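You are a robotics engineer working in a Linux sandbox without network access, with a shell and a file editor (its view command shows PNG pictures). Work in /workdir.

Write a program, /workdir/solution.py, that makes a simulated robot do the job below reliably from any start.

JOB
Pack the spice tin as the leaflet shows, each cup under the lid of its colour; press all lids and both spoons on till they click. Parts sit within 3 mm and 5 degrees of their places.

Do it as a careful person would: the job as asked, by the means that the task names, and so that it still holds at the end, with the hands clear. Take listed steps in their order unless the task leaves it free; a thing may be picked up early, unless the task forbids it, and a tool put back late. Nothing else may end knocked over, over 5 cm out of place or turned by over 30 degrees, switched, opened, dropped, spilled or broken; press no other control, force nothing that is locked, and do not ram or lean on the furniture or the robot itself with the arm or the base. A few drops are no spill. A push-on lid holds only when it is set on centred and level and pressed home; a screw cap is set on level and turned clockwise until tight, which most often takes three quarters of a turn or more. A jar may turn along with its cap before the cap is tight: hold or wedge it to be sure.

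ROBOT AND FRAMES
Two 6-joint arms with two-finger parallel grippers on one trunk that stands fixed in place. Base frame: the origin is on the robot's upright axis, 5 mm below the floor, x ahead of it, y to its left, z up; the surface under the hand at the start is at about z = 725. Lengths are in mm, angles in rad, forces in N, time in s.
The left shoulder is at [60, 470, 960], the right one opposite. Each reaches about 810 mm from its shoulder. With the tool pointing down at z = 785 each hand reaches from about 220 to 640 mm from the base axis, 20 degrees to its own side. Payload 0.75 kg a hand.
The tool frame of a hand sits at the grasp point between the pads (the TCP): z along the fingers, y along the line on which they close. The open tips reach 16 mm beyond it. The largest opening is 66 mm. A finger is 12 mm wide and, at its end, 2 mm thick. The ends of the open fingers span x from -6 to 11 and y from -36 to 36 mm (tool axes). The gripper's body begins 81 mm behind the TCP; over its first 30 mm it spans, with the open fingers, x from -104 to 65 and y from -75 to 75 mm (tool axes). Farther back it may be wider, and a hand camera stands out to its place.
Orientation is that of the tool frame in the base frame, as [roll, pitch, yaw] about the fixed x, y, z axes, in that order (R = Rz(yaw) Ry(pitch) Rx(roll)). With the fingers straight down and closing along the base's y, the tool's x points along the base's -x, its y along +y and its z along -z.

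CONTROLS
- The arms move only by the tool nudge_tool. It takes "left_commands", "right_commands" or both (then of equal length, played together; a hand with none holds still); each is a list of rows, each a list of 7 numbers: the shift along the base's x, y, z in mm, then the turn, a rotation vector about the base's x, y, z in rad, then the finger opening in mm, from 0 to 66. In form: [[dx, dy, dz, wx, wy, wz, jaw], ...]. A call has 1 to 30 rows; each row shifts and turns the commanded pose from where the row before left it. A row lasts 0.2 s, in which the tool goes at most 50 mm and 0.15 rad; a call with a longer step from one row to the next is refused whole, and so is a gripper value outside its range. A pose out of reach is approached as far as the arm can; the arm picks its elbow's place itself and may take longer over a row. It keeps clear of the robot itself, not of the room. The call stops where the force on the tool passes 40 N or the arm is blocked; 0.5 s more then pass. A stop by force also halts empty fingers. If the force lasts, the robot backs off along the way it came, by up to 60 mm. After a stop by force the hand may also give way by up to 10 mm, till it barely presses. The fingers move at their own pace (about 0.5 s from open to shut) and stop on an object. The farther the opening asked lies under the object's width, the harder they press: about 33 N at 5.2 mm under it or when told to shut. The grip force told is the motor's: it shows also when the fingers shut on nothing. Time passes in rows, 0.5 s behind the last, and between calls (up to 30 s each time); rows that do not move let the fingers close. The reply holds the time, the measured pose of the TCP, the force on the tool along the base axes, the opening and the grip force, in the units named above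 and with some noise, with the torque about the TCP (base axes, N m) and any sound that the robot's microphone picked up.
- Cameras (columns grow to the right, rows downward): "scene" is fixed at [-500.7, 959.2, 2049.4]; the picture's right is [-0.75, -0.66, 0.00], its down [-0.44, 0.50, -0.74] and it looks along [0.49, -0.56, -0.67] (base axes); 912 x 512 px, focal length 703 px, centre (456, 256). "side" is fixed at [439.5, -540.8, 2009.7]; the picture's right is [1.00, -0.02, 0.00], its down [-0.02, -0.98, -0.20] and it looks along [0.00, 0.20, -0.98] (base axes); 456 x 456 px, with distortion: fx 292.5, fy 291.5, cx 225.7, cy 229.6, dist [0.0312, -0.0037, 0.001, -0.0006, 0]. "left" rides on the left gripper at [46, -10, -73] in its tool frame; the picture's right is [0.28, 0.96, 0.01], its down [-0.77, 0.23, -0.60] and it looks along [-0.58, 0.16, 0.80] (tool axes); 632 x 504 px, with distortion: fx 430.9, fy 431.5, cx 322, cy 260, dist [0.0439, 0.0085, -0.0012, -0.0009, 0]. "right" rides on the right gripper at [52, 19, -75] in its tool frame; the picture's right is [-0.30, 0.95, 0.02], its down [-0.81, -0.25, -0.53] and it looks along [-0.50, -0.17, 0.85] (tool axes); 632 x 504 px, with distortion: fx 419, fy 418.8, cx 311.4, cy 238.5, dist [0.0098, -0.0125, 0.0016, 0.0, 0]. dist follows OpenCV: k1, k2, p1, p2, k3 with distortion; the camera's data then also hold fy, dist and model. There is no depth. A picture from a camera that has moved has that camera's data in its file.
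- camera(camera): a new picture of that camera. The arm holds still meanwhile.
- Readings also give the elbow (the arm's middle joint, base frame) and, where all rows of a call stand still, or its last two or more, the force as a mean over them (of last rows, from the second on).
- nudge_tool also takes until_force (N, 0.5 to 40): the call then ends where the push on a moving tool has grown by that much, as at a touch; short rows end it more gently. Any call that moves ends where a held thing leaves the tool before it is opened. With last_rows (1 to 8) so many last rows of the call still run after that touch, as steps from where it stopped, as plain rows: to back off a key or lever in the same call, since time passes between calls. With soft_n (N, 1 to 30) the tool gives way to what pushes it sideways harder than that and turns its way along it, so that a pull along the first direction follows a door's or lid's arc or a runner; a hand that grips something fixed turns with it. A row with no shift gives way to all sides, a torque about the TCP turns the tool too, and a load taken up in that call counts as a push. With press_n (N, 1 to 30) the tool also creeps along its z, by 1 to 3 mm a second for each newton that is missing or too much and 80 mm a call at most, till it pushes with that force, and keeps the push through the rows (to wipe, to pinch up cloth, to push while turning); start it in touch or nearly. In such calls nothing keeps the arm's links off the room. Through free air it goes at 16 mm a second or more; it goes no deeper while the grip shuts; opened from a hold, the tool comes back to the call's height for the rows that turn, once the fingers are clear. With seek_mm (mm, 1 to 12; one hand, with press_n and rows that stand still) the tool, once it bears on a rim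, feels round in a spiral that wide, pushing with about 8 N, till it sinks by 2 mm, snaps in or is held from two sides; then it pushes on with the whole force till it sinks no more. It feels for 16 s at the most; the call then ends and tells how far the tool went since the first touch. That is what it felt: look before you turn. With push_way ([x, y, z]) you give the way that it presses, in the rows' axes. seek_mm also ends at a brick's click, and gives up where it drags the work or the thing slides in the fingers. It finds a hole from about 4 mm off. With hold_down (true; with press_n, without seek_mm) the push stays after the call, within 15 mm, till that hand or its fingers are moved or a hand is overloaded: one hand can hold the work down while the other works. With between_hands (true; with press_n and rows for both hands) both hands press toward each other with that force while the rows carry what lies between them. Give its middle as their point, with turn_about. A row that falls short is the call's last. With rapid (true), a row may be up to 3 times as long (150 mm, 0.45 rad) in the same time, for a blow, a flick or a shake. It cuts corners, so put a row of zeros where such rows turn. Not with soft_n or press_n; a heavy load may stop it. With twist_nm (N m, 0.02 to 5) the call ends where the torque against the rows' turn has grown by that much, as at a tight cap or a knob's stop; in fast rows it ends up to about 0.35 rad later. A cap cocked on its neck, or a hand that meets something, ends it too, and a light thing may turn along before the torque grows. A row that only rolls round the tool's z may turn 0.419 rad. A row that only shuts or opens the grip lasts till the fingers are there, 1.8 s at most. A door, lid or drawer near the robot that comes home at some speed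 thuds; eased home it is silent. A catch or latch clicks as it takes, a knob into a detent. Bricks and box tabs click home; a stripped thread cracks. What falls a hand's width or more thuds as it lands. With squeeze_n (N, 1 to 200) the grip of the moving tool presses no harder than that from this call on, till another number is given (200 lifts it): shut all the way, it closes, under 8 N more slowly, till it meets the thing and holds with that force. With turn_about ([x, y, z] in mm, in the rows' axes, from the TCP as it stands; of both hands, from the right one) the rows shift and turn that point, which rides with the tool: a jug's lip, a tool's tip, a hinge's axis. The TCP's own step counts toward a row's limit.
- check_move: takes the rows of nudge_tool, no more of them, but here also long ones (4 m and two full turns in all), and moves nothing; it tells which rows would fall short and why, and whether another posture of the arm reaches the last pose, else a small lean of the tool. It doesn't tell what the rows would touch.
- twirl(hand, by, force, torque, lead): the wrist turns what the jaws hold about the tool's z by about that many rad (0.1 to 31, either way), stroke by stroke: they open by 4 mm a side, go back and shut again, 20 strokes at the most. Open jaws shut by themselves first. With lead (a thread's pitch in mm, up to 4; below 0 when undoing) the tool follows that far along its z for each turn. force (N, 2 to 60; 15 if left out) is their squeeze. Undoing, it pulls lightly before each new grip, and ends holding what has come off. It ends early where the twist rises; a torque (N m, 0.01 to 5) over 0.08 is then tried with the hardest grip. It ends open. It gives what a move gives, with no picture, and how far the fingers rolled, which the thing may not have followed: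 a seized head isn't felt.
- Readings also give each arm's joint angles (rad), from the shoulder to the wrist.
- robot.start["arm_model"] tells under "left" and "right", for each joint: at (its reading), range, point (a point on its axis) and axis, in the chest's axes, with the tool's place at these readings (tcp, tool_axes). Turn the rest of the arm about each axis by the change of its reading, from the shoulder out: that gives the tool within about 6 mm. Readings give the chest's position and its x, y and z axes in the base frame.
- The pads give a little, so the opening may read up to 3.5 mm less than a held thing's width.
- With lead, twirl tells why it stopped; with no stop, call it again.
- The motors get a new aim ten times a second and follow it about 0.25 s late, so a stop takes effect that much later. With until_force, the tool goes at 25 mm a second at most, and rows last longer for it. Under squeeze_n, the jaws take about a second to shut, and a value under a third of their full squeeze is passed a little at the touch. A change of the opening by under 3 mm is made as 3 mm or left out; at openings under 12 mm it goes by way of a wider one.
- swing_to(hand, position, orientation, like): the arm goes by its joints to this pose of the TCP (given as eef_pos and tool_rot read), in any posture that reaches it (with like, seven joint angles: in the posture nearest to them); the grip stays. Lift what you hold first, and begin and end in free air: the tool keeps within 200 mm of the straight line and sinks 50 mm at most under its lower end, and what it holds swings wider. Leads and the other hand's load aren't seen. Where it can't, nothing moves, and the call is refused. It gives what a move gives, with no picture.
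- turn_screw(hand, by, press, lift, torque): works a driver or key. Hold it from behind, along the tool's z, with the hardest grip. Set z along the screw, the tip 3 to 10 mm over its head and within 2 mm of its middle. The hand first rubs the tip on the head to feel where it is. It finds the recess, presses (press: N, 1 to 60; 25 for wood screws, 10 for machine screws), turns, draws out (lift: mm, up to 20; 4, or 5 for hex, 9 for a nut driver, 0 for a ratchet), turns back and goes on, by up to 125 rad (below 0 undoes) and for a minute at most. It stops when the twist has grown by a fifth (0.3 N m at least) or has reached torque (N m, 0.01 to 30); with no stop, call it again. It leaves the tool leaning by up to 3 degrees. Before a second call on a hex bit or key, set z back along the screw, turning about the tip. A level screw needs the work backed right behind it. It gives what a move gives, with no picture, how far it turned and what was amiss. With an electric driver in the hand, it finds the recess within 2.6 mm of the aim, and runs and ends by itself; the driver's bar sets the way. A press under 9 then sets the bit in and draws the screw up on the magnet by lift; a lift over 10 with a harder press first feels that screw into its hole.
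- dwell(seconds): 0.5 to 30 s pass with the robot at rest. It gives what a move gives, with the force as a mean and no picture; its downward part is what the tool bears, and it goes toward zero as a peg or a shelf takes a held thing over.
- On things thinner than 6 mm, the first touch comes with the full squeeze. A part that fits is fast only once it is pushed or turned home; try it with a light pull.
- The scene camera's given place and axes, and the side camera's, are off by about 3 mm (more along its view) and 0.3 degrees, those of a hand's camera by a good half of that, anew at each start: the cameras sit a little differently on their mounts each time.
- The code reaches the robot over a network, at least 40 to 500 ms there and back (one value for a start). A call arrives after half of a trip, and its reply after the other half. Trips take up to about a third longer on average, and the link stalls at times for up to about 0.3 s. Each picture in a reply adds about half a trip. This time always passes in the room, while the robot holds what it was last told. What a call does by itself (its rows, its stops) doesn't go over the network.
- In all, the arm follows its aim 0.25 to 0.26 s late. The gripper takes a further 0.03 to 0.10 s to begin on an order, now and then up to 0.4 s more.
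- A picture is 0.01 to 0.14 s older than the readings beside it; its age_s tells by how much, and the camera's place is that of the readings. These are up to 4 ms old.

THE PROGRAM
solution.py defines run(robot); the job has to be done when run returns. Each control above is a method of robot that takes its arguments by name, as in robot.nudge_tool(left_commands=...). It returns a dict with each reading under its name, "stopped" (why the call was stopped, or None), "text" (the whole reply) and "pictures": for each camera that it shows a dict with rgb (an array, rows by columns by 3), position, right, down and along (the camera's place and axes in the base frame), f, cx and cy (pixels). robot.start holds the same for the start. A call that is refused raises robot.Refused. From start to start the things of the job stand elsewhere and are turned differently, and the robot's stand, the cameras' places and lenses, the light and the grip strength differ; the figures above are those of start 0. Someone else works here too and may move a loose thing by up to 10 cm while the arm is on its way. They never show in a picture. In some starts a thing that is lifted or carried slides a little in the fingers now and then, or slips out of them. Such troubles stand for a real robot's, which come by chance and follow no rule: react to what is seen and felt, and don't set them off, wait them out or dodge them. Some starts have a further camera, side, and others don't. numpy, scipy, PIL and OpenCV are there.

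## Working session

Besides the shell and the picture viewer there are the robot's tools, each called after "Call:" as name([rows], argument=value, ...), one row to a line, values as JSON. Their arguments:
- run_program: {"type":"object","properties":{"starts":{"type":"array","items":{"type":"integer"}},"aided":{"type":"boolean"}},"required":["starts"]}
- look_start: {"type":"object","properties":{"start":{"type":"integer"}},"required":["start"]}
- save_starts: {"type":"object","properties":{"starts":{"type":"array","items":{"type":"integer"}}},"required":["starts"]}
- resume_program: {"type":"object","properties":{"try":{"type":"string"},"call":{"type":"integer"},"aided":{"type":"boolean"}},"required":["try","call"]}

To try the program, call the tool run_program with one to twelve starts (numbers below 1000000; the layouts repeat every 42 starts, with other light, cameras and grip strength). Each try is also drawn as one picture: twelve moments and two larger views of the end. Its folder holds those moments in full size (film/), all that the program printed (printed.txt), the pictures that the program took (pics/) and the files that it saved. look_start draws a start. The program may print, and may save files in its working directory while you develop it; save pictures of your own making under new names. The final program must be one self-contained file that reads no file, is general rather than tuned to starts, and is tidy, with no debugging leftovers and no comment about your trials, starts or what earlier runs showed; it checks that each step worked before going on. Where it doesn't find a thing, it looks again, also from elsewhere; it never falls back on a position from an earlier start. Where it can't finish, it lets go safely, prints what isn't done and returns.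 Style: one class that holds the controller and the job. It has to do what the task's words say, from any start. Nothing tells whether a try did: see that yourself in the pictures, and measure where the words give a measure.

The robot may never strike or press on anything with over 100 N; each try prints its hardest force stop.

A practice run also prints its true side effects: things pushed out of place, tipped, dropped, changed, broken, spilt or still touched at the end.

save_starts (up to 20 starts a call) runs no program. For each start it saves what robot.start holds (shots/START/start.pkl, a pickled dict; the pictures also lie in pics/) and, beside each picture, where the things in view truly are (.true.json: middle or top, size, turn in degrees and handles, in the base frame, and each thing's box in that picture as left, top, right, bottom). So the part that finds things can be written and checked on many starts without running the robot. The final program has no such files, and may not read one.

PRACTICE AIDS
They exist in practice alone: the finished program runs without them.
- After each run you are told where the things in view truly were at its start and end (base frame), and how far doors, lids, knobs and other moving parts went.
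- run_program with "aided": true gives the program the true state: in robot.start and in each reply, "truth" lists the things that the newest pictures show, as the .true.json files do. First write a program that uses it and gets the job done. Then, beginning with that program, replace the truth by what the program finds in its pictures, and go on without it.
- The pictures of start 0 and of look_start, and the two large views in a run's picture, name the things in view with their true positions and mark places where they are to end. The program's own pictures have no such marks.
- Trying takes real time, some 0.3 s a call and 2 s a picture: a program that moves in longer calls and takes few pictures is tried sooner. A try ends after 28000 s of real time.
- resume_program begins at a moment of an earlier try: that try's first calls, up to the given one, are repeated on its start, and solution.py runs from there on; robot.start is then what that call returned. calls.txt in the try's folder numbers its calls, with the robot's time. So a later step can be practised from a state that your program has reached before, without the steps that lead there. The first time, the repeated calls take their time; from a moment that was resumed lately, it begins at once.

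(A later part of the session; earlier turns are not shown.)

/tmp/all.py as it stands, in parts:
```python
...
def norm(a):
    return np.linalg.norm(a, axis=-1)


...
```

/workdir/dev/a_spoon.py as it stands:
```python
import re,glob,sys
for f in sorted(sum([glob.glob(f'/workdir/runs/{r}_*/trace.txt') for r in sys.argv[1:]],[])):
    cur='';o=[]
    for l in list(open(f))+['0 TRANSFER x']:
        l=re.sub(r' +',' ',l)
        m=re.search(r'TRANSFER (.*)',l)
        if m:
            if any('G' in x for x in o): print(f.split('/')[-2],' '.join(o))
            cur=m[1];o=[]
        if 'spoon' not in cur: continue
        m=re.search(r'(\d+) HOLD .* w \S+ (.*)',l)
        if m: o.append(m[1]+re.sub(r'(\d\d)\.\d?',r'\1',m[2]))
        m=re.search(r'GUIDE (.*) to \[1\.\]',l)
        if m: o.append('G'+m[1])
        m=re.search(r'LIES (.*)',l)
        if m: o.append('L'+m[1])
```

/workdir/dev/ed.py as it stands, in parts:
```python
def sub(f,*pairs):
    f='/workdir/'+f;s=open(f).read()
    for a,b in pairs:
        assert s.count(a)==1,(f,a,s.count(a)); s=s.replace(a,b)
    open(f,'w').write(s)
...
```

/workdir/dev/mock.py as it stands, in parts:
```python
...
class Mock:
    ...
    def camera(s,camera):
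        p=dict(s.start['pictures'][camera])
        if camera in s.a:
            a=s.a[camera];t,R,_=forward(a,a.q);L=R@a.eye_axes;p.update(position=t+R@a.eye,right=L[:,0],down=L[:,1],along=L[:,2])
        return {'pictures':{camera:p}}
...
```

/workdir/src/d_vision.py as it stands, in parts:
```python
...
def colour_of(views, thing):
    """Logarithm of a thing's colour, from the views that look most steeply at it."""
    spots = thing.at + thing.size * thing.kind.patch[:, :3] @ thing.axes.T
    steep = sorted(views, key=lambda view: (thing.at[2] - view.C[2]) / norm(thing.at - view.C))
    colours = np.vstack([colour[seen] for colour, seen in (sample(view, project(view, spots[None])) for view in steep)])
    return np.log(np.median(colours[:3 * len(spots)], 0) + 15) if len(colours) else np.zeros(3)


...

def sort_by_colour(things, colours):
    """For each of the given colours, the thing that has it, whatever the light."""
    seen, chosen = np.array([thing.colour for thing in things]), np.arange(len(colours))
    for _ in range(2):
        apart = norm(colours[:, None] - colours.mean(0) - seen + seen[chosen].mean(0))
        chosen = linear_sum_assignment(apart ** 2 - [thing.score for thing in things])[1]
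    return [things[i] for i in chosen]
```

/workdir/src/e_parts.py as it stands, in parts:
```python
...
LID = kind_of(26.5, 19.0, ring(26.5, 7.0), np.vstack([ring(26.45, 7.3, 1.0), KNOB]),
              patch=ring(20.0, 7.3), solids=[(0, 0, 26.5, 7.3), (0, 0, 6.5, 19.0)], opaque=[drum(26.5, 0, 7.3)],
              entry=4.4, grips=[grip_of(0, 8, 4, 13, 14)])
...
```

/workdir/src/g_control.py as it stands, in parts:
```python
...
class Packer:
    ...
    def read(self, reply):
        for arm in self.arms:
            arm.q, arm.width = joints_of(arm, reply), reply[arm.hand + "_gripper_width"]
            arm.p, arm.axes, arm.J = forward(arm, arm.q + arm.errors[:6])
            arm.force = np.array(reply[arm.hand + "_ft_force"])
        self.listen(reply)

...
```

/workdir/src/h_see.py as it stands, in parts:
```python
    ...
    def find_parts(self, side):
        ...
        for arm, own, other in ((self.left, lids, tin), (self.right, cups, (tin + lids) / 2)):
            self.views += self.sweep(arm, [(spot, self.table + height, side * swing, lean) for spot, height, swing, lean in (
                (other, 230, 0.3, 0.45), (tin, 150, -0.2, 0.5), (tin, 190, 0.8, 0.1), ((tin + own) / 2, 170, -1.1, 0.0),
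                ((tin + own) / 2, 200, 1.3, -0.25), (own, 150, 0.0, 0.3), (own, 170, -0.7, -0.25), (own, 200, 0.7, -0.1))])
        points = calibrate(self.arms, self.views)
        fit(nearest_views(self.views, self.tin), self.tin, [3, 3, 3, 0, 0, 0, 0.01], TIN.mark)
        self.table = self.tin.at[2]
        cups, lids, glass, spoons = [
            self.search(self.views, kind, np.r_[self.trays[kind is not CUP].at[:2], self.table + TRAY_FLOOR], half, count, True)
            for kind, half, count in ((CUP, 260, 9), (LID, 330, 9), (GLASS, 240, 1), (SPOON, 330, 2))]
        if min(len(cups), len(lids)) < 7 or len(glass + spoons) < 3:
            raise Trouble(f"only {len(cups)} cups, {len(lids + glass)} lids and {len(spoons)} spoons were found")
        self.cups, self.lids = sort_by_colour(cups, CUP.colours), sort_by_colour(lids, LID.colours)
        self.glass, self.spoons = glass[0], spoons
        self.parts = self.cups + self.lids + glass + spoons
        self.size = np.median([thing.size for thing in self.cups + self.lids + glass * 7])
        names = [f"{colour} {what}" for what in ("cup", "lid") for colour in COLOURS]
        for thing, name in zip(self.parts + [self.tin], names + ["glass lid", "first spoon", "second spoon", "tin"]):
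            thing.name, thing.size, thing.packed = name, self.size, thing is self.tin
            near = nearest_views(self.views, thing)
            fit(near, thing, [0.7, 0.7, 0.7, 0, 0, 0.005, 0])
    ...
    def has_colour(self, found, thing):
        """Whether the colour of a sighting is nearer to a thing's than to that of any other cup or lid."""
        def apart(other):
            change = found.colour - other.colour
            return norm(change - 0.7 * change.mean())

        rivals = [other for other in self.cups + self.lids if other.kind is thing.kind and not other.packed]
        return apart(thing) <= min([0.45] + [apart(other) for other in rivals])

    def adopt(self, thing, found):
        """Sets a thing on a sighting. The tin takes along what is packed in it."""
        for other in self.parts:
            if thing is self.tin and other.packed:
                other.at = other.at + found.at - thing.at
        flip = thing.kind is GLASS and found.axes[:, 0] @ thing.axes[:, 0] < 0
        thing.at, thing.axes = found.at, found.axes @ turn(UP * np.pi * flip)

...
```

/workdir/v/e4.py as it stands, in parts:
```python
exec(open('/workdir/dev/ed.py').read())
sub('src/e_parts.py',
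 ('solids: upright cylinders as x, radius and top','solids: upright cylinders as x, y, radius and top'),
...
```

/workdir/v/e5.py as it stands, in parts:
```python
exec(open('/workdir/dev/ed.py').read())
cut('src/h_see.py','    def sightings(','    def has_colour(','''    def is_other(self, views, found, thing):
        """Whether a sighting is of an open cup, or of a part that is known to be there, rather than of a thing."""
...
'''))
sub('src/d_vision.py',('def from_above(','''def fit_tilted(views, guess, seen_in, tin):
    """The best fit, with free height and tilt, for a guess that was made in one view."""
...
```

```bash
cd /workdir && cat src/j_skills.py
```

```text
    # ------------------------------------------------------------ the places in the tin

    def slot(self, index):
        """Where the foot of a cup belongs."""
        outward = way(self.heading + (index - 1) * np.pi / 3) * (index > 0)
        return self.tin.at + self.size * (UP * TIN_FLOOR + RING * outward)

    def gap_for(self, thing, place):
        """The spot near its place where a cup or a lid best passes its neighbours and the wall."""
        spots, radius = place + np.mgrid[-4:4.1:0.2, -4:4.1:0.2, 0:1].reshape(3, -1).T, thing.kind.radius * self.size
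        room = [BORE * self.size - radius - norm((spots - self.tin.at)[:, :2])]
        room += [norm((spots - other.at)[:, :2]) - 2 * radius for other in self.parts if other.packed and other.kind is thing.kind]
        return spots[np.argmin((np.maximum(1.6 - np.array(room), 0) ** 2).sum(0) + 0.2 * norm(spots - place) ** 2)]

    def clips(self, glass):
        """The sites of the two spoons on the glass lid."""
        axes = glass.axes @ turn(UP * np.pi * (glass.axes[:, 1] @ way(self.heading) > 0))
        return [Record(at=glass.at + self.size * axes @ [0, y, SPOON_SEAT], axes=axes, packed=True) for y in (-CLIP, CLIP)]

    def base_of(self, thing):
        """What a part is set on."""
        return self.cups[self.lids.index(thing)] if thing.kind is LID else self.glass if thing.kind is SPOON else self.tin

    def goals(self, thing):
        """The sites at which a part counts as packed."""
        if thing.kind is SPOON:
            return [self.clips(self.glass)[self.spoons.index(thing)]]
        if thing.kind is GLASS:
            return [Record(at=self.tin.at + UP * GLASS_SEAT * self.size, axes=turn(UP * (self.heading + angle)), packed=True)
                    for angle in (-np.pi / 2, np.pi / 2)]
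        place = self.slot(self.cups.index(thing)) if thing.kind is CUP else self.base_of(thing).at + UP * LID_SEAT * self.size
        return [Record(at=self.gap_for(thing, place), axes=np.eye(3), packed=True)]

    def tops(self):
        """What shows of each packed cup: its lid, or else the cup."""
        return [lid if lid.packed else cup for cup, lid in zip(self.cups, self.lids) if cup.packed]

    def see_tin(self, views):
        """Fits the tin with what is packed to close views, as a whole and one by one. Returns the things found."""
        shown = [self.glass] if self.glass.packed else [self.tin] + self.tops()
        outline = np.vstack([np.c_[edges[:, :3] @ thing.axes.T + (thing.at - self.tin.at) / self.size,
                                   edges[:, 3:6] @ thing.axes.T, edges[:, 6]]
                             for thing in shown for edges in [thing.kind.outline]])
        whole = Record(at=np.r_[self.tin.at[:2], self.table], axes=np.eye(3), size=self.size)
        support, seen = fit(views, whole, [2.5, 2.5, 1, 0, 0, 0, 0], outline, whole)
        found = {}
        for thing in shown:
            trial = thing.but(at=thing.at + whole.at - self.tin.at)
            if np.greater(fit(views, trial, [1.5, 1.5, 0, 0, 0, 0.02, 0], tin=whole), (0.65, 0.3)).all():
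                found[thing] = trial
        if shown[0] not in found and (support < (0.55 if len(found) < 2 else 0.42) or seen * len(outline) < 30):
            return []
        for thing, trial in [(self.tin, whole), *found.items()]:
            self.adopt(thing, trial)
        for cup, lid in zip(self.cups, self.lids):
            if lid.packed:
                cup.at = lid.at - UP * LID_SEAT * self.size
        turns = [wrap(heading_of(cup.at - self.tin.at) - heading_of(self.slot(i) - self.tin.at))
                 for i, cup in enumerate(self.cups) if i and cup.packed]
        self.heading += np.mean(turns or 0)
        return [self.tin, *found]

    # ------------------------------------------------------------ handling the parts

    def inspect(self, arm, thing, tips, axes):
        """Finds a thing from a short way back along the fingers."""
        place, arm.jaw = tips - axes @ [-5, 0, 60 + thing.kind.radius], OPEN
        self.travel(arm, place, axes)
        self.synchronise(arm)
        views = [self.look(arm)]
        if not (thing in self.see_tin(views) if thing.packed else self.locate(views, thing)):
            before = thing.at
            self.seek(self.tin if thing.packed else thing)
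            if norm(thing.at - before) > 5:
                raise Trouble(f"the {thing.name} was moved")
            self.travel(arm, place, axes)
        return views

    def reach_for(self, arm, thing, axes, tips, opening):
        """Brings the fingertips straight down to a place on a thing. Returns where they have got to, from there."""
        top, place, arm.jaw = thing.at[2] + thing.kind.height * self.size - tips[2], tips - axes @ TIP, opening
        self.move(arm, (in_reach(arm, place + UP * (top + 30), axes, REACH), axes, 20), (place + UP * (top + 11), axes, 8))
        miss = self.guide(arm, TIP, tips, axes, (top + 6, top + 2, 3, 0), 1.0)
        if miss[2] > 2 or norm(miss[:2]) > 3:
            self.rise(arm, 40)
            raise Trouble(f"the fingers did not get down to the {thing.name}")
        return miss

    def drag_tin(self, goal):
        """Hooks the shut fingers inside the tin's rim and draws it along."""
        tin, onward = self.tin, way(heading_of(goal - self.tin.at))
        hook = self.size * (66 * onward + 48 * UP)
        arm, axes = self.best_pose(tin.at + hook, tin)
        self.inspect(arm, tin, tin.at + hook * UP, axes)
        self.reach_for(arm, tin, axes, tin.at + hook, 0)
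        shift = (goal - tin.at) * [1, 1, 0]
        self.move(arm, (arm.p + shift + 9 * onward, axes, 4))
        self.adopt(tin, Record(at=tin.at + shift, axes=tin.axes))
        self.move(arm, (arm.p - 5 * onward + UP * 3, axes, 3), (arm.p + UP * 40, axes, 10))
        self.seek(tin)

    def grasp(self, thing, carry):
        arm, grip, axes, expected = carry.arm, carry.grip, carry.take, thing.axes
        self.inspect(arm, thing, self.grip_point(grip, thing, axes) + axes @ [20, 0, -15] * (thing.kind is SPOON), axes)
        change = turn_of(thing.axes @ expected.T) if thing.kind in (GLASS, SPOON) else np.cross(expected[:, 2], thing.axes[:, 2])
        if norm(change) > 0.15:
            raise Trouble(f"the {thing.name} has turned")
        axes, width = turn(change) @ axes, grip.width * self.size
        self.reach_for(arm, thing, axes, *self.opening_for(thing, width, self.grip_point(grip, thing, axes), axes))
        self.set_jaws(arm, max(width - 9, 0))
        arm.load, arm.grip = thing, grip
        arm.hold, arm.hold_axes = arm.axes.T @ (thing.at - arm.p) * [1, 0, 1], axes.T @ thing.axes
        if not holds(arm) or abs(arm.width - width) > 5:
            self.release(arm, thing)
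            raise Trouble(f"the fingers missed the {thing.name}")

    def hold_pose(self, arm, site, axes):
        """The tool's axes, near the given ones, at which its load stands as at the site."""
        level = site.axes @ arm.hold_axes.T
        if arm.load.kind in (CUP, LID):
            level = turn(UP * (heading_of(axes[:, 1]) - heading_of(level[:, 1]))) @ level
        return level

    def vantage(self, arm, view, site, place, axes):
        """The tool place near the given one from which a site shows best past the load in the view."""
        base = self.base_of(arm.load)
        edge = base.at + base.size * base.kind.outline[:, :3] @ base.axes.T
        edge = edge[norm((edge - site.at)[:, :2]) < (55 if base is self.glass else np.inf)]
        places = place + np.mgrid[-130:131:10, -130:131:10, 0:1].reshape(3, -1).T
        seen = sample(view, project(view, (edge - places[:, None]) @ axes @ view.axes.T + view.p))[1].mean(1)
        costs = self.pose_costs(arm, places + axes @ TIP, np.tile(axes, (len(places), 1, 1)), arm.width, arm.load)
        costs = np.minimum(costs, 500) + 0.3 * np.maximum(self.overhang(places + axes @ arm.hold) + 20, 0)
        costs += 10 * (norm(places - arm.p) < 30)
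        return places[np.argmax(np.minimum(seen, 0.85) - 0.002 * norm(places - place) - costs / 20)]

    def bring(self, carry):
        """Carries the load over its site. Returns the site as a close look shows it, and the tool's axes for it."""
        arm, site, thing = carry.arm, carry.site, carry.arm.load
        height = max(self.tin.at[2] + TIN.height * self.size + (50 if thing.kind is SPOON else 22), site.at[2] + 45)
        self.rise(arm, height - load_place(arm)[2])
        place = np.r_[site.at[:2], height] - carry.leave @ arm.hold
        if site.packed:
            place = self.vantage(arm, self.see_load(arm)[0], site, place, carry.leave)
        self.travel(arm, place, carry.leave)
        view, seen = self.see_load(arm)
        if site.packed:
            if not seen:
                raise Trouble(f"the {thing.name} sits askew in the fingers")
            if not self.see_tin([view]):
                raise Trouble("the tin is not where it was")
            site = min(self.goals(thing), key=lambda goal: norm(goal.at - site.at) + np.abs(goal.axes - site.axes).sum())
        axes = self.hold_pose(arm, site, carry.leave)
        if stretch(arm, site.at - axes @ arm.hold, axes) > REACH + 3:
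            raise Trouble(f"the {thing.name} cannot be set down as it is held")
        inward = (self.tin.at - site.at) * [0.06, 0.06, 0] * (site.packed and thing.kind is not SPOON)
        self.move(arm, (in_reach(arm, np.r_[site.at[:2], height - 8] + inward - axes @ arm.hold, axes, REACH), axes, 15))
        self.guide(arm, arm.hold, site.at + inward * 0.7, axes, [thing.kind.entry * self.size * site.packed + 12], 1.0)
        return site, axes

    def line_up(self, arm, site, axes):
        """Lets the load down till it is just over its site and in line with it. Returns how far it has yet to sink."""
        entry = arm.load.kind.entry * self.size
        for tolerance in (0.8, 1.0, 1.3, 2.0):
            miss = self.guide(arm, arm.hold, site.at + UP * entry, axes, (9, 6.5, 4, 2), 0.5)
            if norm(miss[:2]) < tolerance and miss[2] < 4:
                return entry
            self.move(arm, (arm.p + UP * 16, axes, 5), (arm.p + UP * 10, axes, 3))
        raise Trouble(f"the {arm.load.name} could not be lined up")

    def sink_cup(self, arm, site, axes):
        """Lowers a cup to the tin's floor or, between others, till the fingertips are just over their rims."""
        cup, entry = arm.load, self.line_up(arm, site, axes)
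        before = arm.hold_axes[:, 2]
        if (self.guide(arm, arm.hold, site.at, axes, [entry - 8], 2.0)[2] > entry - 4
                or not self.see_load(arm)[1] or norm(arm.hold_axes[:, 2] - before) > 0.1):
            raise Trouble(f"the {cup.name} caught on its neighbours")
        tips = ((finger_corners(arm.width) - arm.hold) @ axes[2]).min()
        least = (entry + 1 - tips) * (len(self.tops()) > 1)
        self.guide(arm, arm.hold, self.slot(self.cups.index(cup)), axes, least + np.array([9, 6, 3, 0]), 0.6)

    def press(self, arm, point, goal, clicks):
        """Bears down harder and harder, keeping a point that rides with the tool over the goal, till there is a click."""
        slack, arm.doubt = arm.aim - arm.q, 0.0
        for _ in range(18):
            if self.clicks > clicks or arm.force[2] > 32:
                break
            lever = arm.axes @ point
            J = arm.J[:3] + np.cross(arm.J[3:].T, lever).T
            step = 0.7 * np.linalg.pinv(J[:2] * STEERS) @ excess((goal - arm.p - lever)[:2], 0.3) - 3 * J[2] / STIFFNESS
            step[2] -= 100 * excess(arm.force[:2], 10) @ way(bearing(arm, arm.p))[:2] / STIFFNESS[2]
            self.send(arm, [arm.aim + step] * 2)
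        self.send(arm, [arm.q + slack] * 2)

    def settle(self, arm):
        """Lifts a cup that is held by its lid just off the floor and eases it to its slot."""
        slot, axes, floor = self.slot(self.lids.index(arm.load)), arm.axes, arm.p[2]
        for _ in range(5):
            self.move(arm, (np.r_[(slot - axes @ arm.hold)[:2], floor + 2.5], axes, 2))
            if arm.p[2] > floor + 1.3 and norm((load_place(arm) - slot)[:2]) < 1.2:
                break

    def release(self, arm, site):
        thing, arm.load = arm.load, None
        thing.at, thing.axes, thing.packed = np.r_[load_place(arm)[:2], site.at[2]], site.axes, site.packed
        self.set_jaws(arm, arm.grip.width * self.size + arm.grip.room)
        self.rise(arm, 40)

    def push_in(self, spoon, clicks):
        """Presses with shut fingertips on the middle of a spoon that lies loose in its clip."""
        top = UP * (SPOON.height * self.size + 2)
        arm, axes = self.best_pose(spoon.at + top, spoon)
        self.see_tin(self.inspect(arm, spoon, spoon.at + top, axes))
        clip = self.goals(spoon)[0]
        if norm((spoon.at - clip.at)[:2]) > 2.2:
            raise Trouble(f"the {spoon.name} lies off its place")
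        lowest_edge = axes[:, 0] * np.clip(-50 * axes[2, 0], -5, 5)
        self.reach_for(arm, spoon, axes, clip.at + top - lowest_edge, 0)
        self.attempt(self.press, arm, TIP, clip.at - lowest_edge, clicks)
        self.rise(arm, 40)

    def click_home(self, arm, site, axes, leeway):
        """Sets a lid or a spoon on its site and presses it till it clicks."""
        thing, clicks = arm.load, self.clicks
        entry = self.line_up(arm, site, axes)
        if self.guide(arm, arm.hold, site.at, axes, [1.0], 2.0)[2] > entry + leeway:
            raise Trouble(f"the {thing.name} caught on an edge")
        if thing.kind is SPOON:
            self.release(arm, site.but(packed=False))
            if self.clicks == clicks:
                self.attempt(self.push_in, thing, clicks)
        else:
            self.attempt(self.press, arm, arm.hold, site.at, clicks)
        if self.clicks == clicks:
            raise Trouble(f"the {thing.name} did not click")
        thing.packed = True

    def put(self, carry, leeway=0.0):
        arm, thing = carry.arm, carry.arm.load
        site, axes = self.bring(carry)
        if not site.packed:
            if self.guide(arm, arm.hold, site.at, axes, (4, -1), 3.0)[2] > 7:
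                raise Trouble(f"something is in the way of the {thing.name}")
        elif thing.kind is CUP:
            self.sink_cup(arm, site, axes)
        else:
            self.click_home(arm, site, axes, leeway)
            if thing.kind is LID:
                self.attempt(self.settle, arm)
        if arm.load:
            self.release(arm, site)
```

```bash
cd /workdir && cp -r src dev/src_v4 && cat > /tmp/e.py <<'E'
exec(open('/workdir/dev/ed.py').read())
sub('src/d_vision.py',
('''"""Logarithm of a thing's colour, from the views that look most steeply at it."""''','''"""A thing's colour, from the views that look most steeply at it."""'''),
('''    return np.log(np.median(colours[:3 * len(spots)], 0) + 15) if len(colours) else np.zeros(3)
''','''    return np.median(colours[:3 * len(spots)], 0) if len(colours) else np.zeros(3)


def contrast(seen, colour):
    """How unlike a known colour a seen one is, be it in the shade or in a light that saturates the camera."""
    light = np.linspace(-0.7, 0.7, 29)[:, None]
    red, green, blue = np.log((seen + 25) / (np.minimum(colour * np.exp(light), 255) + 25)).T
    return norm(np.c_[red - green, (green - blue) / 2, (red + green) / 2, 0.3 * light]).min()


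def sort_by_colour(things, colours):
    """For each of the given colours, the thing that has it."""
    costs = [[3 * contrast(thing.colour, colour) ** 2 - thing.score for thing in things] for colour in colours]
    return [things[i] for i in linear_sum_assignment(costs)[1]]
'''))
s=open('src/d_vision.py').read();i=s.rindex('\n\ndef sort_by_colour');open('src/d_vision.py','w').write(s[:i])
s=open('src/e_parts.py').read();i=s.index('CUP.colours');j=s.index('TRAY_FLOOR')
s=s[:i]+'''CUP.colours = np.array([(232, 225, 212), (213, 147, 19), (69, 54, 46), (166, 46, 29),
                        (135, 148, 78), (181, 83, 35), (133, 97, 55)])
LID.colours = np.array([(234, 227, 211), (228, 183, 58), (75, 71, 66), (198, 73, 59),
                        (94, 154, 85), (232, 130, 64), (139, 99, 68)])
'''+s[j:];open('src/e_parts.py','w').write(s)
s=open('src/h_see.py').read();i=s.index('        def apart(other):');j=s.index('    def adopt')
s=s[:i]+'''        rivals = [other for other in self.cups + self.lids if other.kind is thing.kind and not other.packed]
        return contrast(found.colour, thing.colour) <= min([0.3] + [contrast(found.colour, other.colour) for other in rivals])

'''+s[j:];open('src/h_see.py','w').write(s)
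E
cat dev/ed.py; python /tmp/e.py; tail -30 src/d_vision.py; cat src/g_control.py
```

```text
def sub(f,*pairs):
    f='/workdir/'+f;s=open(f).read()
    for a,b in pairs:
        assert s.count(a)==1,(f,a,s.count(a)); s=s.replace(a,b)
    open(f,'w').write(s)
def cut(f,a,b,new):
    f='/workdir/'+f;s=open(f).read();i=s.index(a);j=s.index(b,i+1) if b else len(s);open(f,'w').write(s[:i]+new+s[j:])
    """The views that show most of a thing from closest by."""
    spots = thing.at + thing.size * thing.kind.mark[None, ::4, :3] @ thing.axes.T
    return sorted(views, key=lambda view: -sample(view, project(view, spots))[1].mean() ** 2 / norm(view.C - thing.at))[:count]


def colour_of(views, thing):
    """A thing's colour, from the views that look most steeply at it."""
    spots = thing.at + thing.size * thing.kind.patch[:, :3] @ thing.axes.T
    steep = sorted(views, key=lambda view: (thing.at[2] - view.C[2]) / norm(thing.at - view.C))
    colours = np.vstack([colour[seen] for colour, seen in (sample(view, project(view, spots[None])) for view in steep)])
    return np.median(colours[:3 * len(spots)], 0) if len(colours) else np.zeros(3)


def contrast(seen, colour):
    """How unlike a known colour a seen one is, be it in the shade or in a light that saturates the camera."""
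    light = np.linspace(-0.7, 0.7, 29)[:, None]
    red, green, blue = np.log((seen + 25) / (np.minimum(colour * np.exp(light), 255) + 25)).T
    return norm(np.c_[red - green, (green - blue) / 2, (red + green) / 2, 0.3 * light]).min()


def sort_by_colour(things, colours):
    """For each of the given colours, the thing that has it."""
    costs = [[3 * contrast(thing.colour, colour) ** 2 - thing.score for thing in things] for colour in colours]
    return [things[i] for i in linear_sum_assignment(costs)[1]]


def knob_share(views, lid):
    """How much of a lid's knob lies on edges. An open cup shows the same rim, but no knob."""
    shares, seen = np.transpose([fit([view], lid.but(), [0.5, 0.5, 0.3, 0, 0, 0, 0], KNOB) for view in views])
    return shares @ seen / (seen.sum() + 1e-3)


class Trouble(Exception):
    """A step did not work out."""


class Packer:
    """Moves the arms, keeps track of the parts and packs the tin."""

    def __init__(self, robot):
        self.robot = robot
        self.arms = self.right, self.left = [arm_of(robot.start, hand) for hand in HANDS]
        self.views, self.parts, self.trays, self.clicks = [], [], [], 0
        self.heading = 0.0  # from the tin's middle to the first cup of the ring
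        self.read(robot.start)

    # ------------------------------------------------------------ the controller

    def read(self, reply):
        for arm in self.arms:
            arm.q, arm.width = joints_of(arm, reply), reply[arm.hand + "_gripper_width"]
            arm.p, arm.axes, arm.J = forward(arm, arm.q + arm.errors[:6])
            arm.force = np.array(reply[arm.hand + "_ft_force"])
        self.listen(reply)

    def listen(self, reply):
        self.clicks += any(sound in str(reply.get("heard")) for sound in ("snap", "click"))
        return reply

    def send(self, arm, aims):
        """Leads the commanded pose through the given joint angles."""
        rows, (p, R, _) = [], forward(arm, arm.aim)
        for aim in aims:
            at, axes, _ = forward(arm, aim)
            step = np.r_[at - p, turn_of(axes @ R.T)]
            parts = 1 + int(max(norm(step[:3]) / 49, norm(step[3:]) / 0.145))
            rows += [(step / parts).tolist() + [float(arm.jaw)]] * parts
            p, R = at, axes
        arm.aim, arm.parked = aims[-1], False
        for first in range(0, len(rows), 30):
            reply = self.robot.nudge_tool(**{arm.hand + "_commands": rows[first:first + 30]})
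            self.read(reply)
            if reply["stopped"]:
                arm.aim, arm.sense, arm.doubt = arm.q + lead(arm, arm.q, 0), np.zeros(6), 3.0
                raise Trouble(f"the {arm.hand} arm was stopped: {reply['stopped']}")

    def follow(self, arm, path, rest=1):
        """Moves along joint angles, leading each joint by what its friction holds it back."""
        aims, q, gain = [], arm.q, arm.doubt / (1 + arm.doubt)
        spare = arm.spare + gain * (arm.aim - q - lead(arm, q, arm.sense) - arm.spare)
        arm.sense, arm.doubt = BENDS * arm.sense, gain + 0.1 + np.abs(path[-1] - q)[:3].max() / 0.06
        for goal in path:
            arm.sense = np.clip(arm.sense + (goal - q) / PLAY, -1, 1)
            arm.spare = spare * np.exp(-np.abs(goal - arm.q) / (0.05 + 0.2 * BENDS))
            aims.append(goal + lead(arm, goal, arm.sense) + arm.spare)
            q = goal
        self.send(arm, aims + aims[-1:] * rest)

    def move(self, arm, *legs, rest=1):
        """Goes in straight lines through legs of place, axes and millimetres a row."""
        path, q = [], arm.q + arm.errors[:6]
        for place, axes, pace in legs:
            p, R, _ = forward(arm, q)
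            goal = inverse(arm, place, axes, q if norm(place - p) + 200 * norm(turn_of(axes @ R.T)) < 120
                           else posture(arm, place, axes))
            count = 1 + int(max(norm(place - p), 300 * np.abs(goal - q)[3:].max()) / pace)
            for share in np.arange(1, count) / count:
                tilt = R @ turn(share * np.cross(axes[2], R[2]))
                path.append(inverse(arm, p + share * (place - p), tilt, q + share * (goal - q), any_heading=True))
            path.append(goal)
            q = goal
        self.follow(arm, [q - arm.errors[:6] for q in path], rest)
        if norm(arm.p - place) > 30:
            raise Trouble(f"the {arm.hand} arm fell short")

    def set_jaws(self, arm, opening):
        rows = 2 + int(abs(opening - arm.width) / 25)
        arm.jaw = min(opening, OPEN)
        self.send(arm, [arm.aim] * rows)

    def guide(self, arm, point, goal, axes, heights, tolerance):
        """Lets a point that rides with the tool down by stages, lining it up over a goal on the way.

        It stops where something holds it up. Returns where the point has got to, from the goal.
        """
        miss = arm.p + arm.axes @ point - goal
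        for height in heights:
            drop = miss[2] - height
            if drop < 0.7:
                continue
            askew, pace = norm(turn_of(axes @ arm.axes.T)) > 0.025 * tolerance, np.clip(drop / 3, 2, 12)
            if askew or norm(miss[:2]) > tolerance or arm.sense[1] < 1:
                R = axes if askew else arm.axes
                self.move(arm, (goal + UP * height - R @ point, R, pace))
            else:
                p, R, _ = forward(arm, arm.aim)
                depths = np.r_[np.arange(pace, drop, pace), drop, drop]
                self.send(arm, [inverse(arm, p - UP * depth, R, arm.aim) for depth in depths])
            miss = arm.p + arm.axes @ point - goal
            if miss[2] > height + (3.5 if arm.force[2] > 6 else 5.5):
                arm.doubt = 0.0
                break
        return miss

    def rise(self, arm, height):
        """Lifts the tool, slowly and straight at first."""
        self.move(arm, (arm.p + UP * min(height, 12), arm.axes, 4),
                  (in_reach(arm, arm.p + UP * height, arm.axes, REACH), arm.axes, 20))

    def travel(self, arm, place, axes):
        """Goes to a pose over the top of the work, with the other arm out of the way."""
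        self.park(self.arms[arm is self.right])
        level, pace = (self.table + 90, 32) if arm.load else (HIGH if arm.parked else self.table + 150, 45)
        legs = [(in_reach(arm, p * [1, 1, 0] + UP * level, R), R, pace)
                for p, R in ((arm.p, arm.axes), (place, axes)) if p[2] < level - 10]
        self.move(arm, *legs, (in_reach(arm, place, axes), axes, pace))

    def park(self, arm):
        if not arm.parked:
            heading = 0.45 * arm.side
            self.move(arm, (in_reach(arm, arm.p * [1, 1, 0] + UP * HIGH, arm.axes), arm.axes, 45),
                      (arm.shoulder * [1, 1, 0] + 300 * way(heading) + UP * HIGH, tool_axes(heading, 0), 45))
            arm.parked = True

    def synchronise(self, arm):
        """Sets the commanded pose, which cannot be read, to a known one."""
        aim = arm.q + lead(arm, arm.q, arm.sense)
        p, R, _ = forward(arm, aim)
        try:
            self.read(self.robot.swing_to(hand=arm.hand, position=p.tolist(), like=np.insert(aim, 2, 0).tolist(),
                                          orientation=Rotation.from_matrix(R).as_euler("xyz").tolist()))
            arm.aim = aim
        except self.robot.Refused:
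            pass
```

```bash
cd /workdir && python dev/a_spoon.py 051; for s in 43 44 46 48 49 50 51 54 55 59 62 64; do echo "== $s"; cat runs/051_start$s/printed.txt | head -30; done
```

```text
051_start43 746[ 0.1 0.5 -1.3] [ 10 -14 -3. ] 748[ 0.1 -0.1 -0.3] [5.2 2.7 0.7] G[ 0.4 -0.7 2.8] L[-0.4 0.6 0.4] [-0.9]
051_start43 802[ 2.5 -0.5 7.3] [ -2.6 154 -0.4] 804[ 0.2 -0. 0.4] [ 1.4 13 2.9] G[0.1 0.1 1.2] L[-3. -0.2 0.4] [-2.8]
051_start43 827[0.5 0. 0.3] [-10 -28 -2.4] 829[-0. 0. -0.1] [-2.8 -2.7 -0.6] G[0.4 0.2 1.8] L[-0.3 -0.4 0.4] [-0.2]
051_start44 785[0. 0. 0.] [0. 0. 0.] 787[0.2 0.1 2.7] [-0.3 33 2.6] G[ 0.3 -0.1 0.7] L[-3.3 -0.1 -0.3] [0.6]
051_start44 810[0.9 0.2 0.5] [ 7.9 78 -4.1] 812[-0.2 -0.1 -1.3] [ -1.8 -30 12] G[-0.8 -0.2 3.7] 825[-0.1 0.3 -0.7] [-11 -17 -2.8] 827[-0.1 0. -0.3] [-0.5 -8.1 1.3] G[0.5 0.9 2.5] L[-0.1 -0.4 0.2] [-0.2]
051_start44 883[ 0.1 0.5 -1.1] [-8.1 -9.7 7.3] 885[ 0.1 0.1 -0.4] [-4.2 -5.2 -1.8] G[0.5 0.3 2.3] L[-0.2 -0.3 0.3] [-2.]
051_start46 718[-0.5 0.3 -1.1] [4.4 7.1 1.2] 720[ 0.1 -0. -0.2] [ 4.1 4.2 -3.1] G[ 0.5 -0.7 1.3] L[-0.3 0.8 -0.5] [-0.9]
051_start46 763[-0.4 0.3 -0.3] [ 2.8 14 0.8] 765[ 0.1 -0. -0.1] [ 3.6 4.1 -2.8] G[ 0.5 -0.9 2. ] L[ 0. -0.3 0.5] [0.5]
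051_start48 830[ 0.2 -0.8 0.4] [29 -0.5 -6.2] 832[-1.5 0.8 2.6] [ -18 -101 -2.5] G[-0.6 0.2 2.3] L[-0.6 -0.1 2.3] [0.2]
051_start48 887[ 0.2 0.5 -1. ] [-10 17 4.9] 889[ 0.1 0.1 -0.3] [-9.2 6.3 1.9] G[-0. 0.6 1.6] L[-0.1 -0.1 1.1] [1.3]
051_start49 754[-0.3 0.4 -0.7] [-10 -1.1 -2.1] 756[ 0.1 -0. 0.2] [-2.1 -0.8 -1.5] G[0.6 0.5 1.6] L[-0.4 0. 0.6] [0.8]
051_start49 792[ 0.1 0.3 -0.4] [-12 8.9 3.6] 794[ 0. 0.1 -0.1] [-4.9 0.3 0.2] G[-0.2 0.1 1.6] L[-0.5 -0.1 0.9] [0.9]
051_start50 696[-0.3 -0. -0.2] [ -3.1 -16 -2.9] 698[-0.1 0.1 0.1] [-1.3 1. -1.9] G[-0.3 0.3 1.1] L[0.1 0.9 0.3] [-0.8]
051_start50 754[ 0.2 0.2 -0.4] [ 1.9 -11 -4. ] 756[ 1.2 -0. 2. ] [ 1.9 63 0.9] G[ 0.2 -0.4 3.4] L[ 0.5 1.2 -0.4] [0.4]
051_start51 693[ 0.3 -0.2 -0.9] [9.6 5. 5.1] 695[ 0.1 -0.1 -0.1] [0.1 2.4 0.1] G[-0.3 -0.1 1.7] L[-0.4 0.2 0.8] [0.]
051_start51 759[ 0.8 -0.4 -1.9] [-7.5 -2. 3.4] 761[-0. 0. 0.] [-0.1 -2.6 -2.2] G[ 0.8 -0.8 3.5] L[-0.2 -0.6 -0.3] [-1.]
051_start54 777[-0.2 0.4 -0.9] [ -1.2 -14 -3.4] 779[ 0.3 -0. -0.4] [ 0.1 2.8 -3.9] G[ 0. -0.8 4. ] 792[-1.6 0.4 2. ] [ 5.3 -43 -1.7] 794[ 0.7 -0.2 -0.7] [ 5. 23 5.6] G[-0.4 0.9 2.9] L[-2.6 0.1 -0.1] [0.6]
051_start54 817[ 0.7 0.6 -0.8] [-10 11 1.3] 819[-0. 0.1 -0.1] [-8.8 -2.5 0.7] G[ 0.1 -0.4 1.3] L[0.5 0.3 0.3] [0.8]
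051_start54 860[ 0.2 0.4 -0.2] [ 2.9 0.2 -4.5] 862[-0.1 -0.1 0.2] [ 1.3 -4.6 -3.6] G[0.3 0.3 4.3] 875[-0.1 -0. 0.2] [ 0.5 -2.3 1.3] 877[-0.1 -0. 0.1] [ 0.8 -0.4 -0.1] G[ 0.5 -0.5 1.7] L[ 1.1 -0.1 0.4] [-0.4]
051_start55 822[ 0.4 0.2 -0.2] [-4.3 7.6 -0.2] 824[ 0. 0. -0.1] [-1.2 -0.3 0.1] G[0.5 0.5 1.6] L[-0.9 0.3 0.2] [-1.]
051_start55 856[ 0.1 0.3 -0.3] [0.4 2.3 3.3] 858[ 0. -0. 0.] [ 3.2 2.8 -3.2] G[0.7 1. 1.5] L[-0.6 0.2 0.5] [-1.1]
051_start59 667[ 0.2 0.3 -0.6] [3. 5.1 0.7] 669[ 0.2 -0.2 -0.8] [ 1.8 -2.2 -3.1] G[ 0.5 -0.8 2.2] L[-0.5 0.3 0.5] [-0.1]
051_start59 720[0.5 0.4 1.7] [ 5. 44 3.5] 722[ 0.2 -0. -1.4] [ 1.9 -17 -5.2] G[-0.6 1.1 0.3] L[ 0.8 -0.2 0.3] [-0.2]
051_start62 643[ 0.3 0.3 -0.4] [-1.3 -6.5 -8.3] 645[ 0.1 -0. -0.2] [ 3.1 3.8 -0.4] G[ 0.2 -0.3 2.3] L[-0.4 0.5 0.6] [2.1]
051_start62 699[-0. 0.2 -0.5] [3. 0. 1.6] 701[ 0.1 0.1 -0.1] [-1.6 1.4 -4.5] G[-0.4 0.6 1. ] L[-0.6 0. 0.8] [-0.3]
051_start64 760[-0.4 0.4 -0.1] [-8.4 -4.9 -4.2] 762[-0.1 0.1 -0.2] [-3. -5. 1.3] G[1. 0.4 4.4] 771[-0. 0.1 -0.3] [2.3 6.9 4.3] 773[ 0. -0. 0.] [-0.2 2.9 1. ] G[0.6 0.6 2.7] L[-0.5 0.3 1.2] [1.]
051_start64 826[-0.1 0.5 -0. ] [ -7.9 -27 3.6] 828[-0.2 0.1 -0.3] [ -3. -11 -1. ] G[0.2 0.1 1.6] L[-0.2 0.2 0.9] [-0.1]
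== 43
66 survey size 1.053 [470.3 -58.4 726.5] [581, 668]
T 405 l1/6 black lid caught on an edge
T 523 l4/48 orange lid caught on an edge
T 527 l4/48 orange lid sits askew in the fingers
T 531 l4/48 orange lid sits askew in the fingers
T 537 l4/48 thing is in the way of the orange lid
  seek 551 556 orange lid [-1.  -2.2 -1. ] tilt 0.00
T 576 l4/48 orange lid caught on an edge
gr2.4 re1.6 bl1.7 640-702 tidy 1.6 1.4
T 816 r5/42 second spoon lies off its place
T 816 r5/42 second spoon did not click
END 854 1341.7
== 44
66 survey size 0.934 [ 431.1 -207.9  716.8] [454, 772]
T 388 r1/0 fingers missed the yellow lid
  seek 391 395 yellow lid [  4.9 -37.8  -0.5] tilt 0.00
T 395 r1/0 yellow lid was moved
T 532 r1/0 red lid caught on an edge
738-742 tidy 2.7 0.9
T 799 r4/36 first spoon lies off its place
T 799 r4/36 first spoon did not click
T 823 r5/0 first spoon caught on an edge
END 917 1526.2
== 46
66 survey size 0.968 [393.1  38.4 721. ] [607, 545]
  seek 77 82 tin [-11.4  23.3   0.8] tilt 0.00
  ! 405 {'stopped': 'stopped in row 2 (left hand): the force on the tool passed its limit at 40 N (the 
T 405 l1/12 left arm was stopped: stopped in row 2 (left h
T 405 l1/12 black lid did not click
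T 415 l1/12 black lid caught on an edge
  ! 437 {'stopped': 'stopped in row 2 (left hand): the force on the tool passed its limit at 40 N (the 
T 437 l1/12 left arm was stopped: stopped in row 2 (left h
T 437 l1/12 black lid did not click
  seek 450 454 black lid [-0.1  4.4 -0.5] tilt 0.00
T 551 l1/0 green lid caught on an edge
wh2.0 637-658 tidy 1.5 1.2
END 791 1322.1
== 48
66 survey size 1.060 [493.8 -80.6 724.3] [582, 701]
T 378 l1/24 yellow lid caught on an edge
T 564 l1/18 brown lid caught on an edge
T 575 l1/18 brown lid caught on an edge
  ! 596 {'stopped': 'stopped in row 2 (left hand): the force on the tool passed its limit at 41 N (the 
T 596 l1/18 left arm was stopped: stopped in row 2 (left h
T 596 l1/18 brown lid did not click
  seek 610 615 brown lid [-2.8 -4.   0.2] tilt 0.00
br3.4 T 684 l1/18 fingers did not get down to the orange lid
or5.3 wh3.4 br2.5 gr2.4 bl2.6 650-778 tidy 101.8 1.8
T 792 l2/48 tin is not where it was
END 911 1487.5
== 49
66 survey size 1.057 [ 503.5 -164.   716.3] [538, 773]
  ! 135 {'stopped': 'stopped in row 3 (right hand): the held thing left the tool; the commanded pose is
T 135 r0/12 right arm was stopped: stopped in row 3 (right
  seek 141 145 black cup [-24.2 -62.5   4.1] tilt 0.00
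T 445 r1/0 black lid caught on an edge
688-692 tidy 1.6 1.3
END 820 1417.7
== 50
66 survey size 0.947 [508.6 -68.2 717.1] [602, 700]
T 479 r6/54 red lid caught on an edge
T 528 l3/42 green lid caught on an edge
ye1.7 629-654 tidy 1.6 1.2
END 782 1289.4
== 51
66 survey size 0.972 [514.7 -19.6 728.3] [640, 668]
T 120 r3/48 fingers missed the yellow cup
  seek 123 127 yellow cup [52.5 30.   0.1] tilt 0.00
T 127 r3/48 yellow cup was moved
T 136 r3/48 fingers did not get down to the yellow cup
  ! 248 {'stopped': 'stopped in row 9 (right hand): the held thing left the tool; the commanded pose is
T 248 r0/12 right arm was stopped: stopped in row 9 (right
  seek 254 258 green cup [-4.7  2.5  3.7] tilt 0.00
T 528 l3/42 green lid caught on an edge
or1.7 wh1.7 611-651 tidy 2.0 1.3
END 791 1349.9
== 54
66 survey size 1.054 [524.4 -38.1 721.3] [634, 688]
T 107 r0/18 fingers missed the white cup
  seek 110 114 white cup [ 17.3 -23.3  -0.7] tilt 0.00
T 114 r0/18 white cup was moved
T 237 r2/42 red cup could not be lined up
T 454 l5/54 black lid caught on an edge
T 458 l5/54 black lid cannot be set down as it is held
T 462 l5/54 black lid cannot be set down as it is held
  seek 476 481 black lid [ 1.   0.4 -0.8] tilt 0.00
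T 501 l5/54 black lid caught on an edge
ye2.1 or1.9 657-709 tidy 2.8 1.5
T 790 l3/30 second spoon caught on an edge
T 806 l3/30 second spoon lies off its place
T 806 l3/30 second spoon did not click
T 873 l3/24 first spoon caught on an edge
END 907 1505.6
== 55
66 survey size 1.007 [ 366.6 -165.5  717.5] [432, 705]
T 106 r0/0 fingers missed the yellow cup
  seek 109 113 yellow cup [14.6 23.6 -0.1] tilt 0.00
T 113 r0/0 yellow cup was moved
T 369 l3/48 yellow lid caught on an edge
T 424 r1/6 fingers did not get down to the black lid
T 432 r1/6 fingers did not get down to the black lid
T 515 r1/6 red lid caught on an edge
T 587 r1/6 green lid caught on an edge
T 656 r1/6 orange lid could not be lined up
ye2.8 731-750 tidy 1.2 1.3
END 882 1352.2
== 59
66 survey size 0.978 [417.9 -19.3 727.9] [575, 606]
  ! 162 {'stopped': 'stopped in row 8 (right hand): the held thing left the tool; the commanded pose is
T 162 r0/12 right arm was stopped: stopped in row 8 (right
  seek 168 172 black cup [ 0.4 -0.9  3.9] tilt 0.00
T 378 l1/18 yellow lid caught on an edge
T 547 l1/0 fingers missed the brown lid
  seek 550 554 brown lid [-19.9 -66.1   0.5] tilt 0.00
T 554 l1/0 brown lid was moved
gr1.9 587-607 tidy 1.3 0.9
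END 749 1246.5
== 62
66 survey size 0.949 [ 423.9 -104.   711.3] [515, 679]
gr1.8 580-600 tidy 2.0 1.5
END 730 1336.5
== 64
66 survey size 1.057 [ 496.7 -179.3  713.6] [524, 782]
re1.8 695-714 tidy 1.8 0.9
T 769 r3/30 first spoon caught on an edge
END 850 1321.6
```

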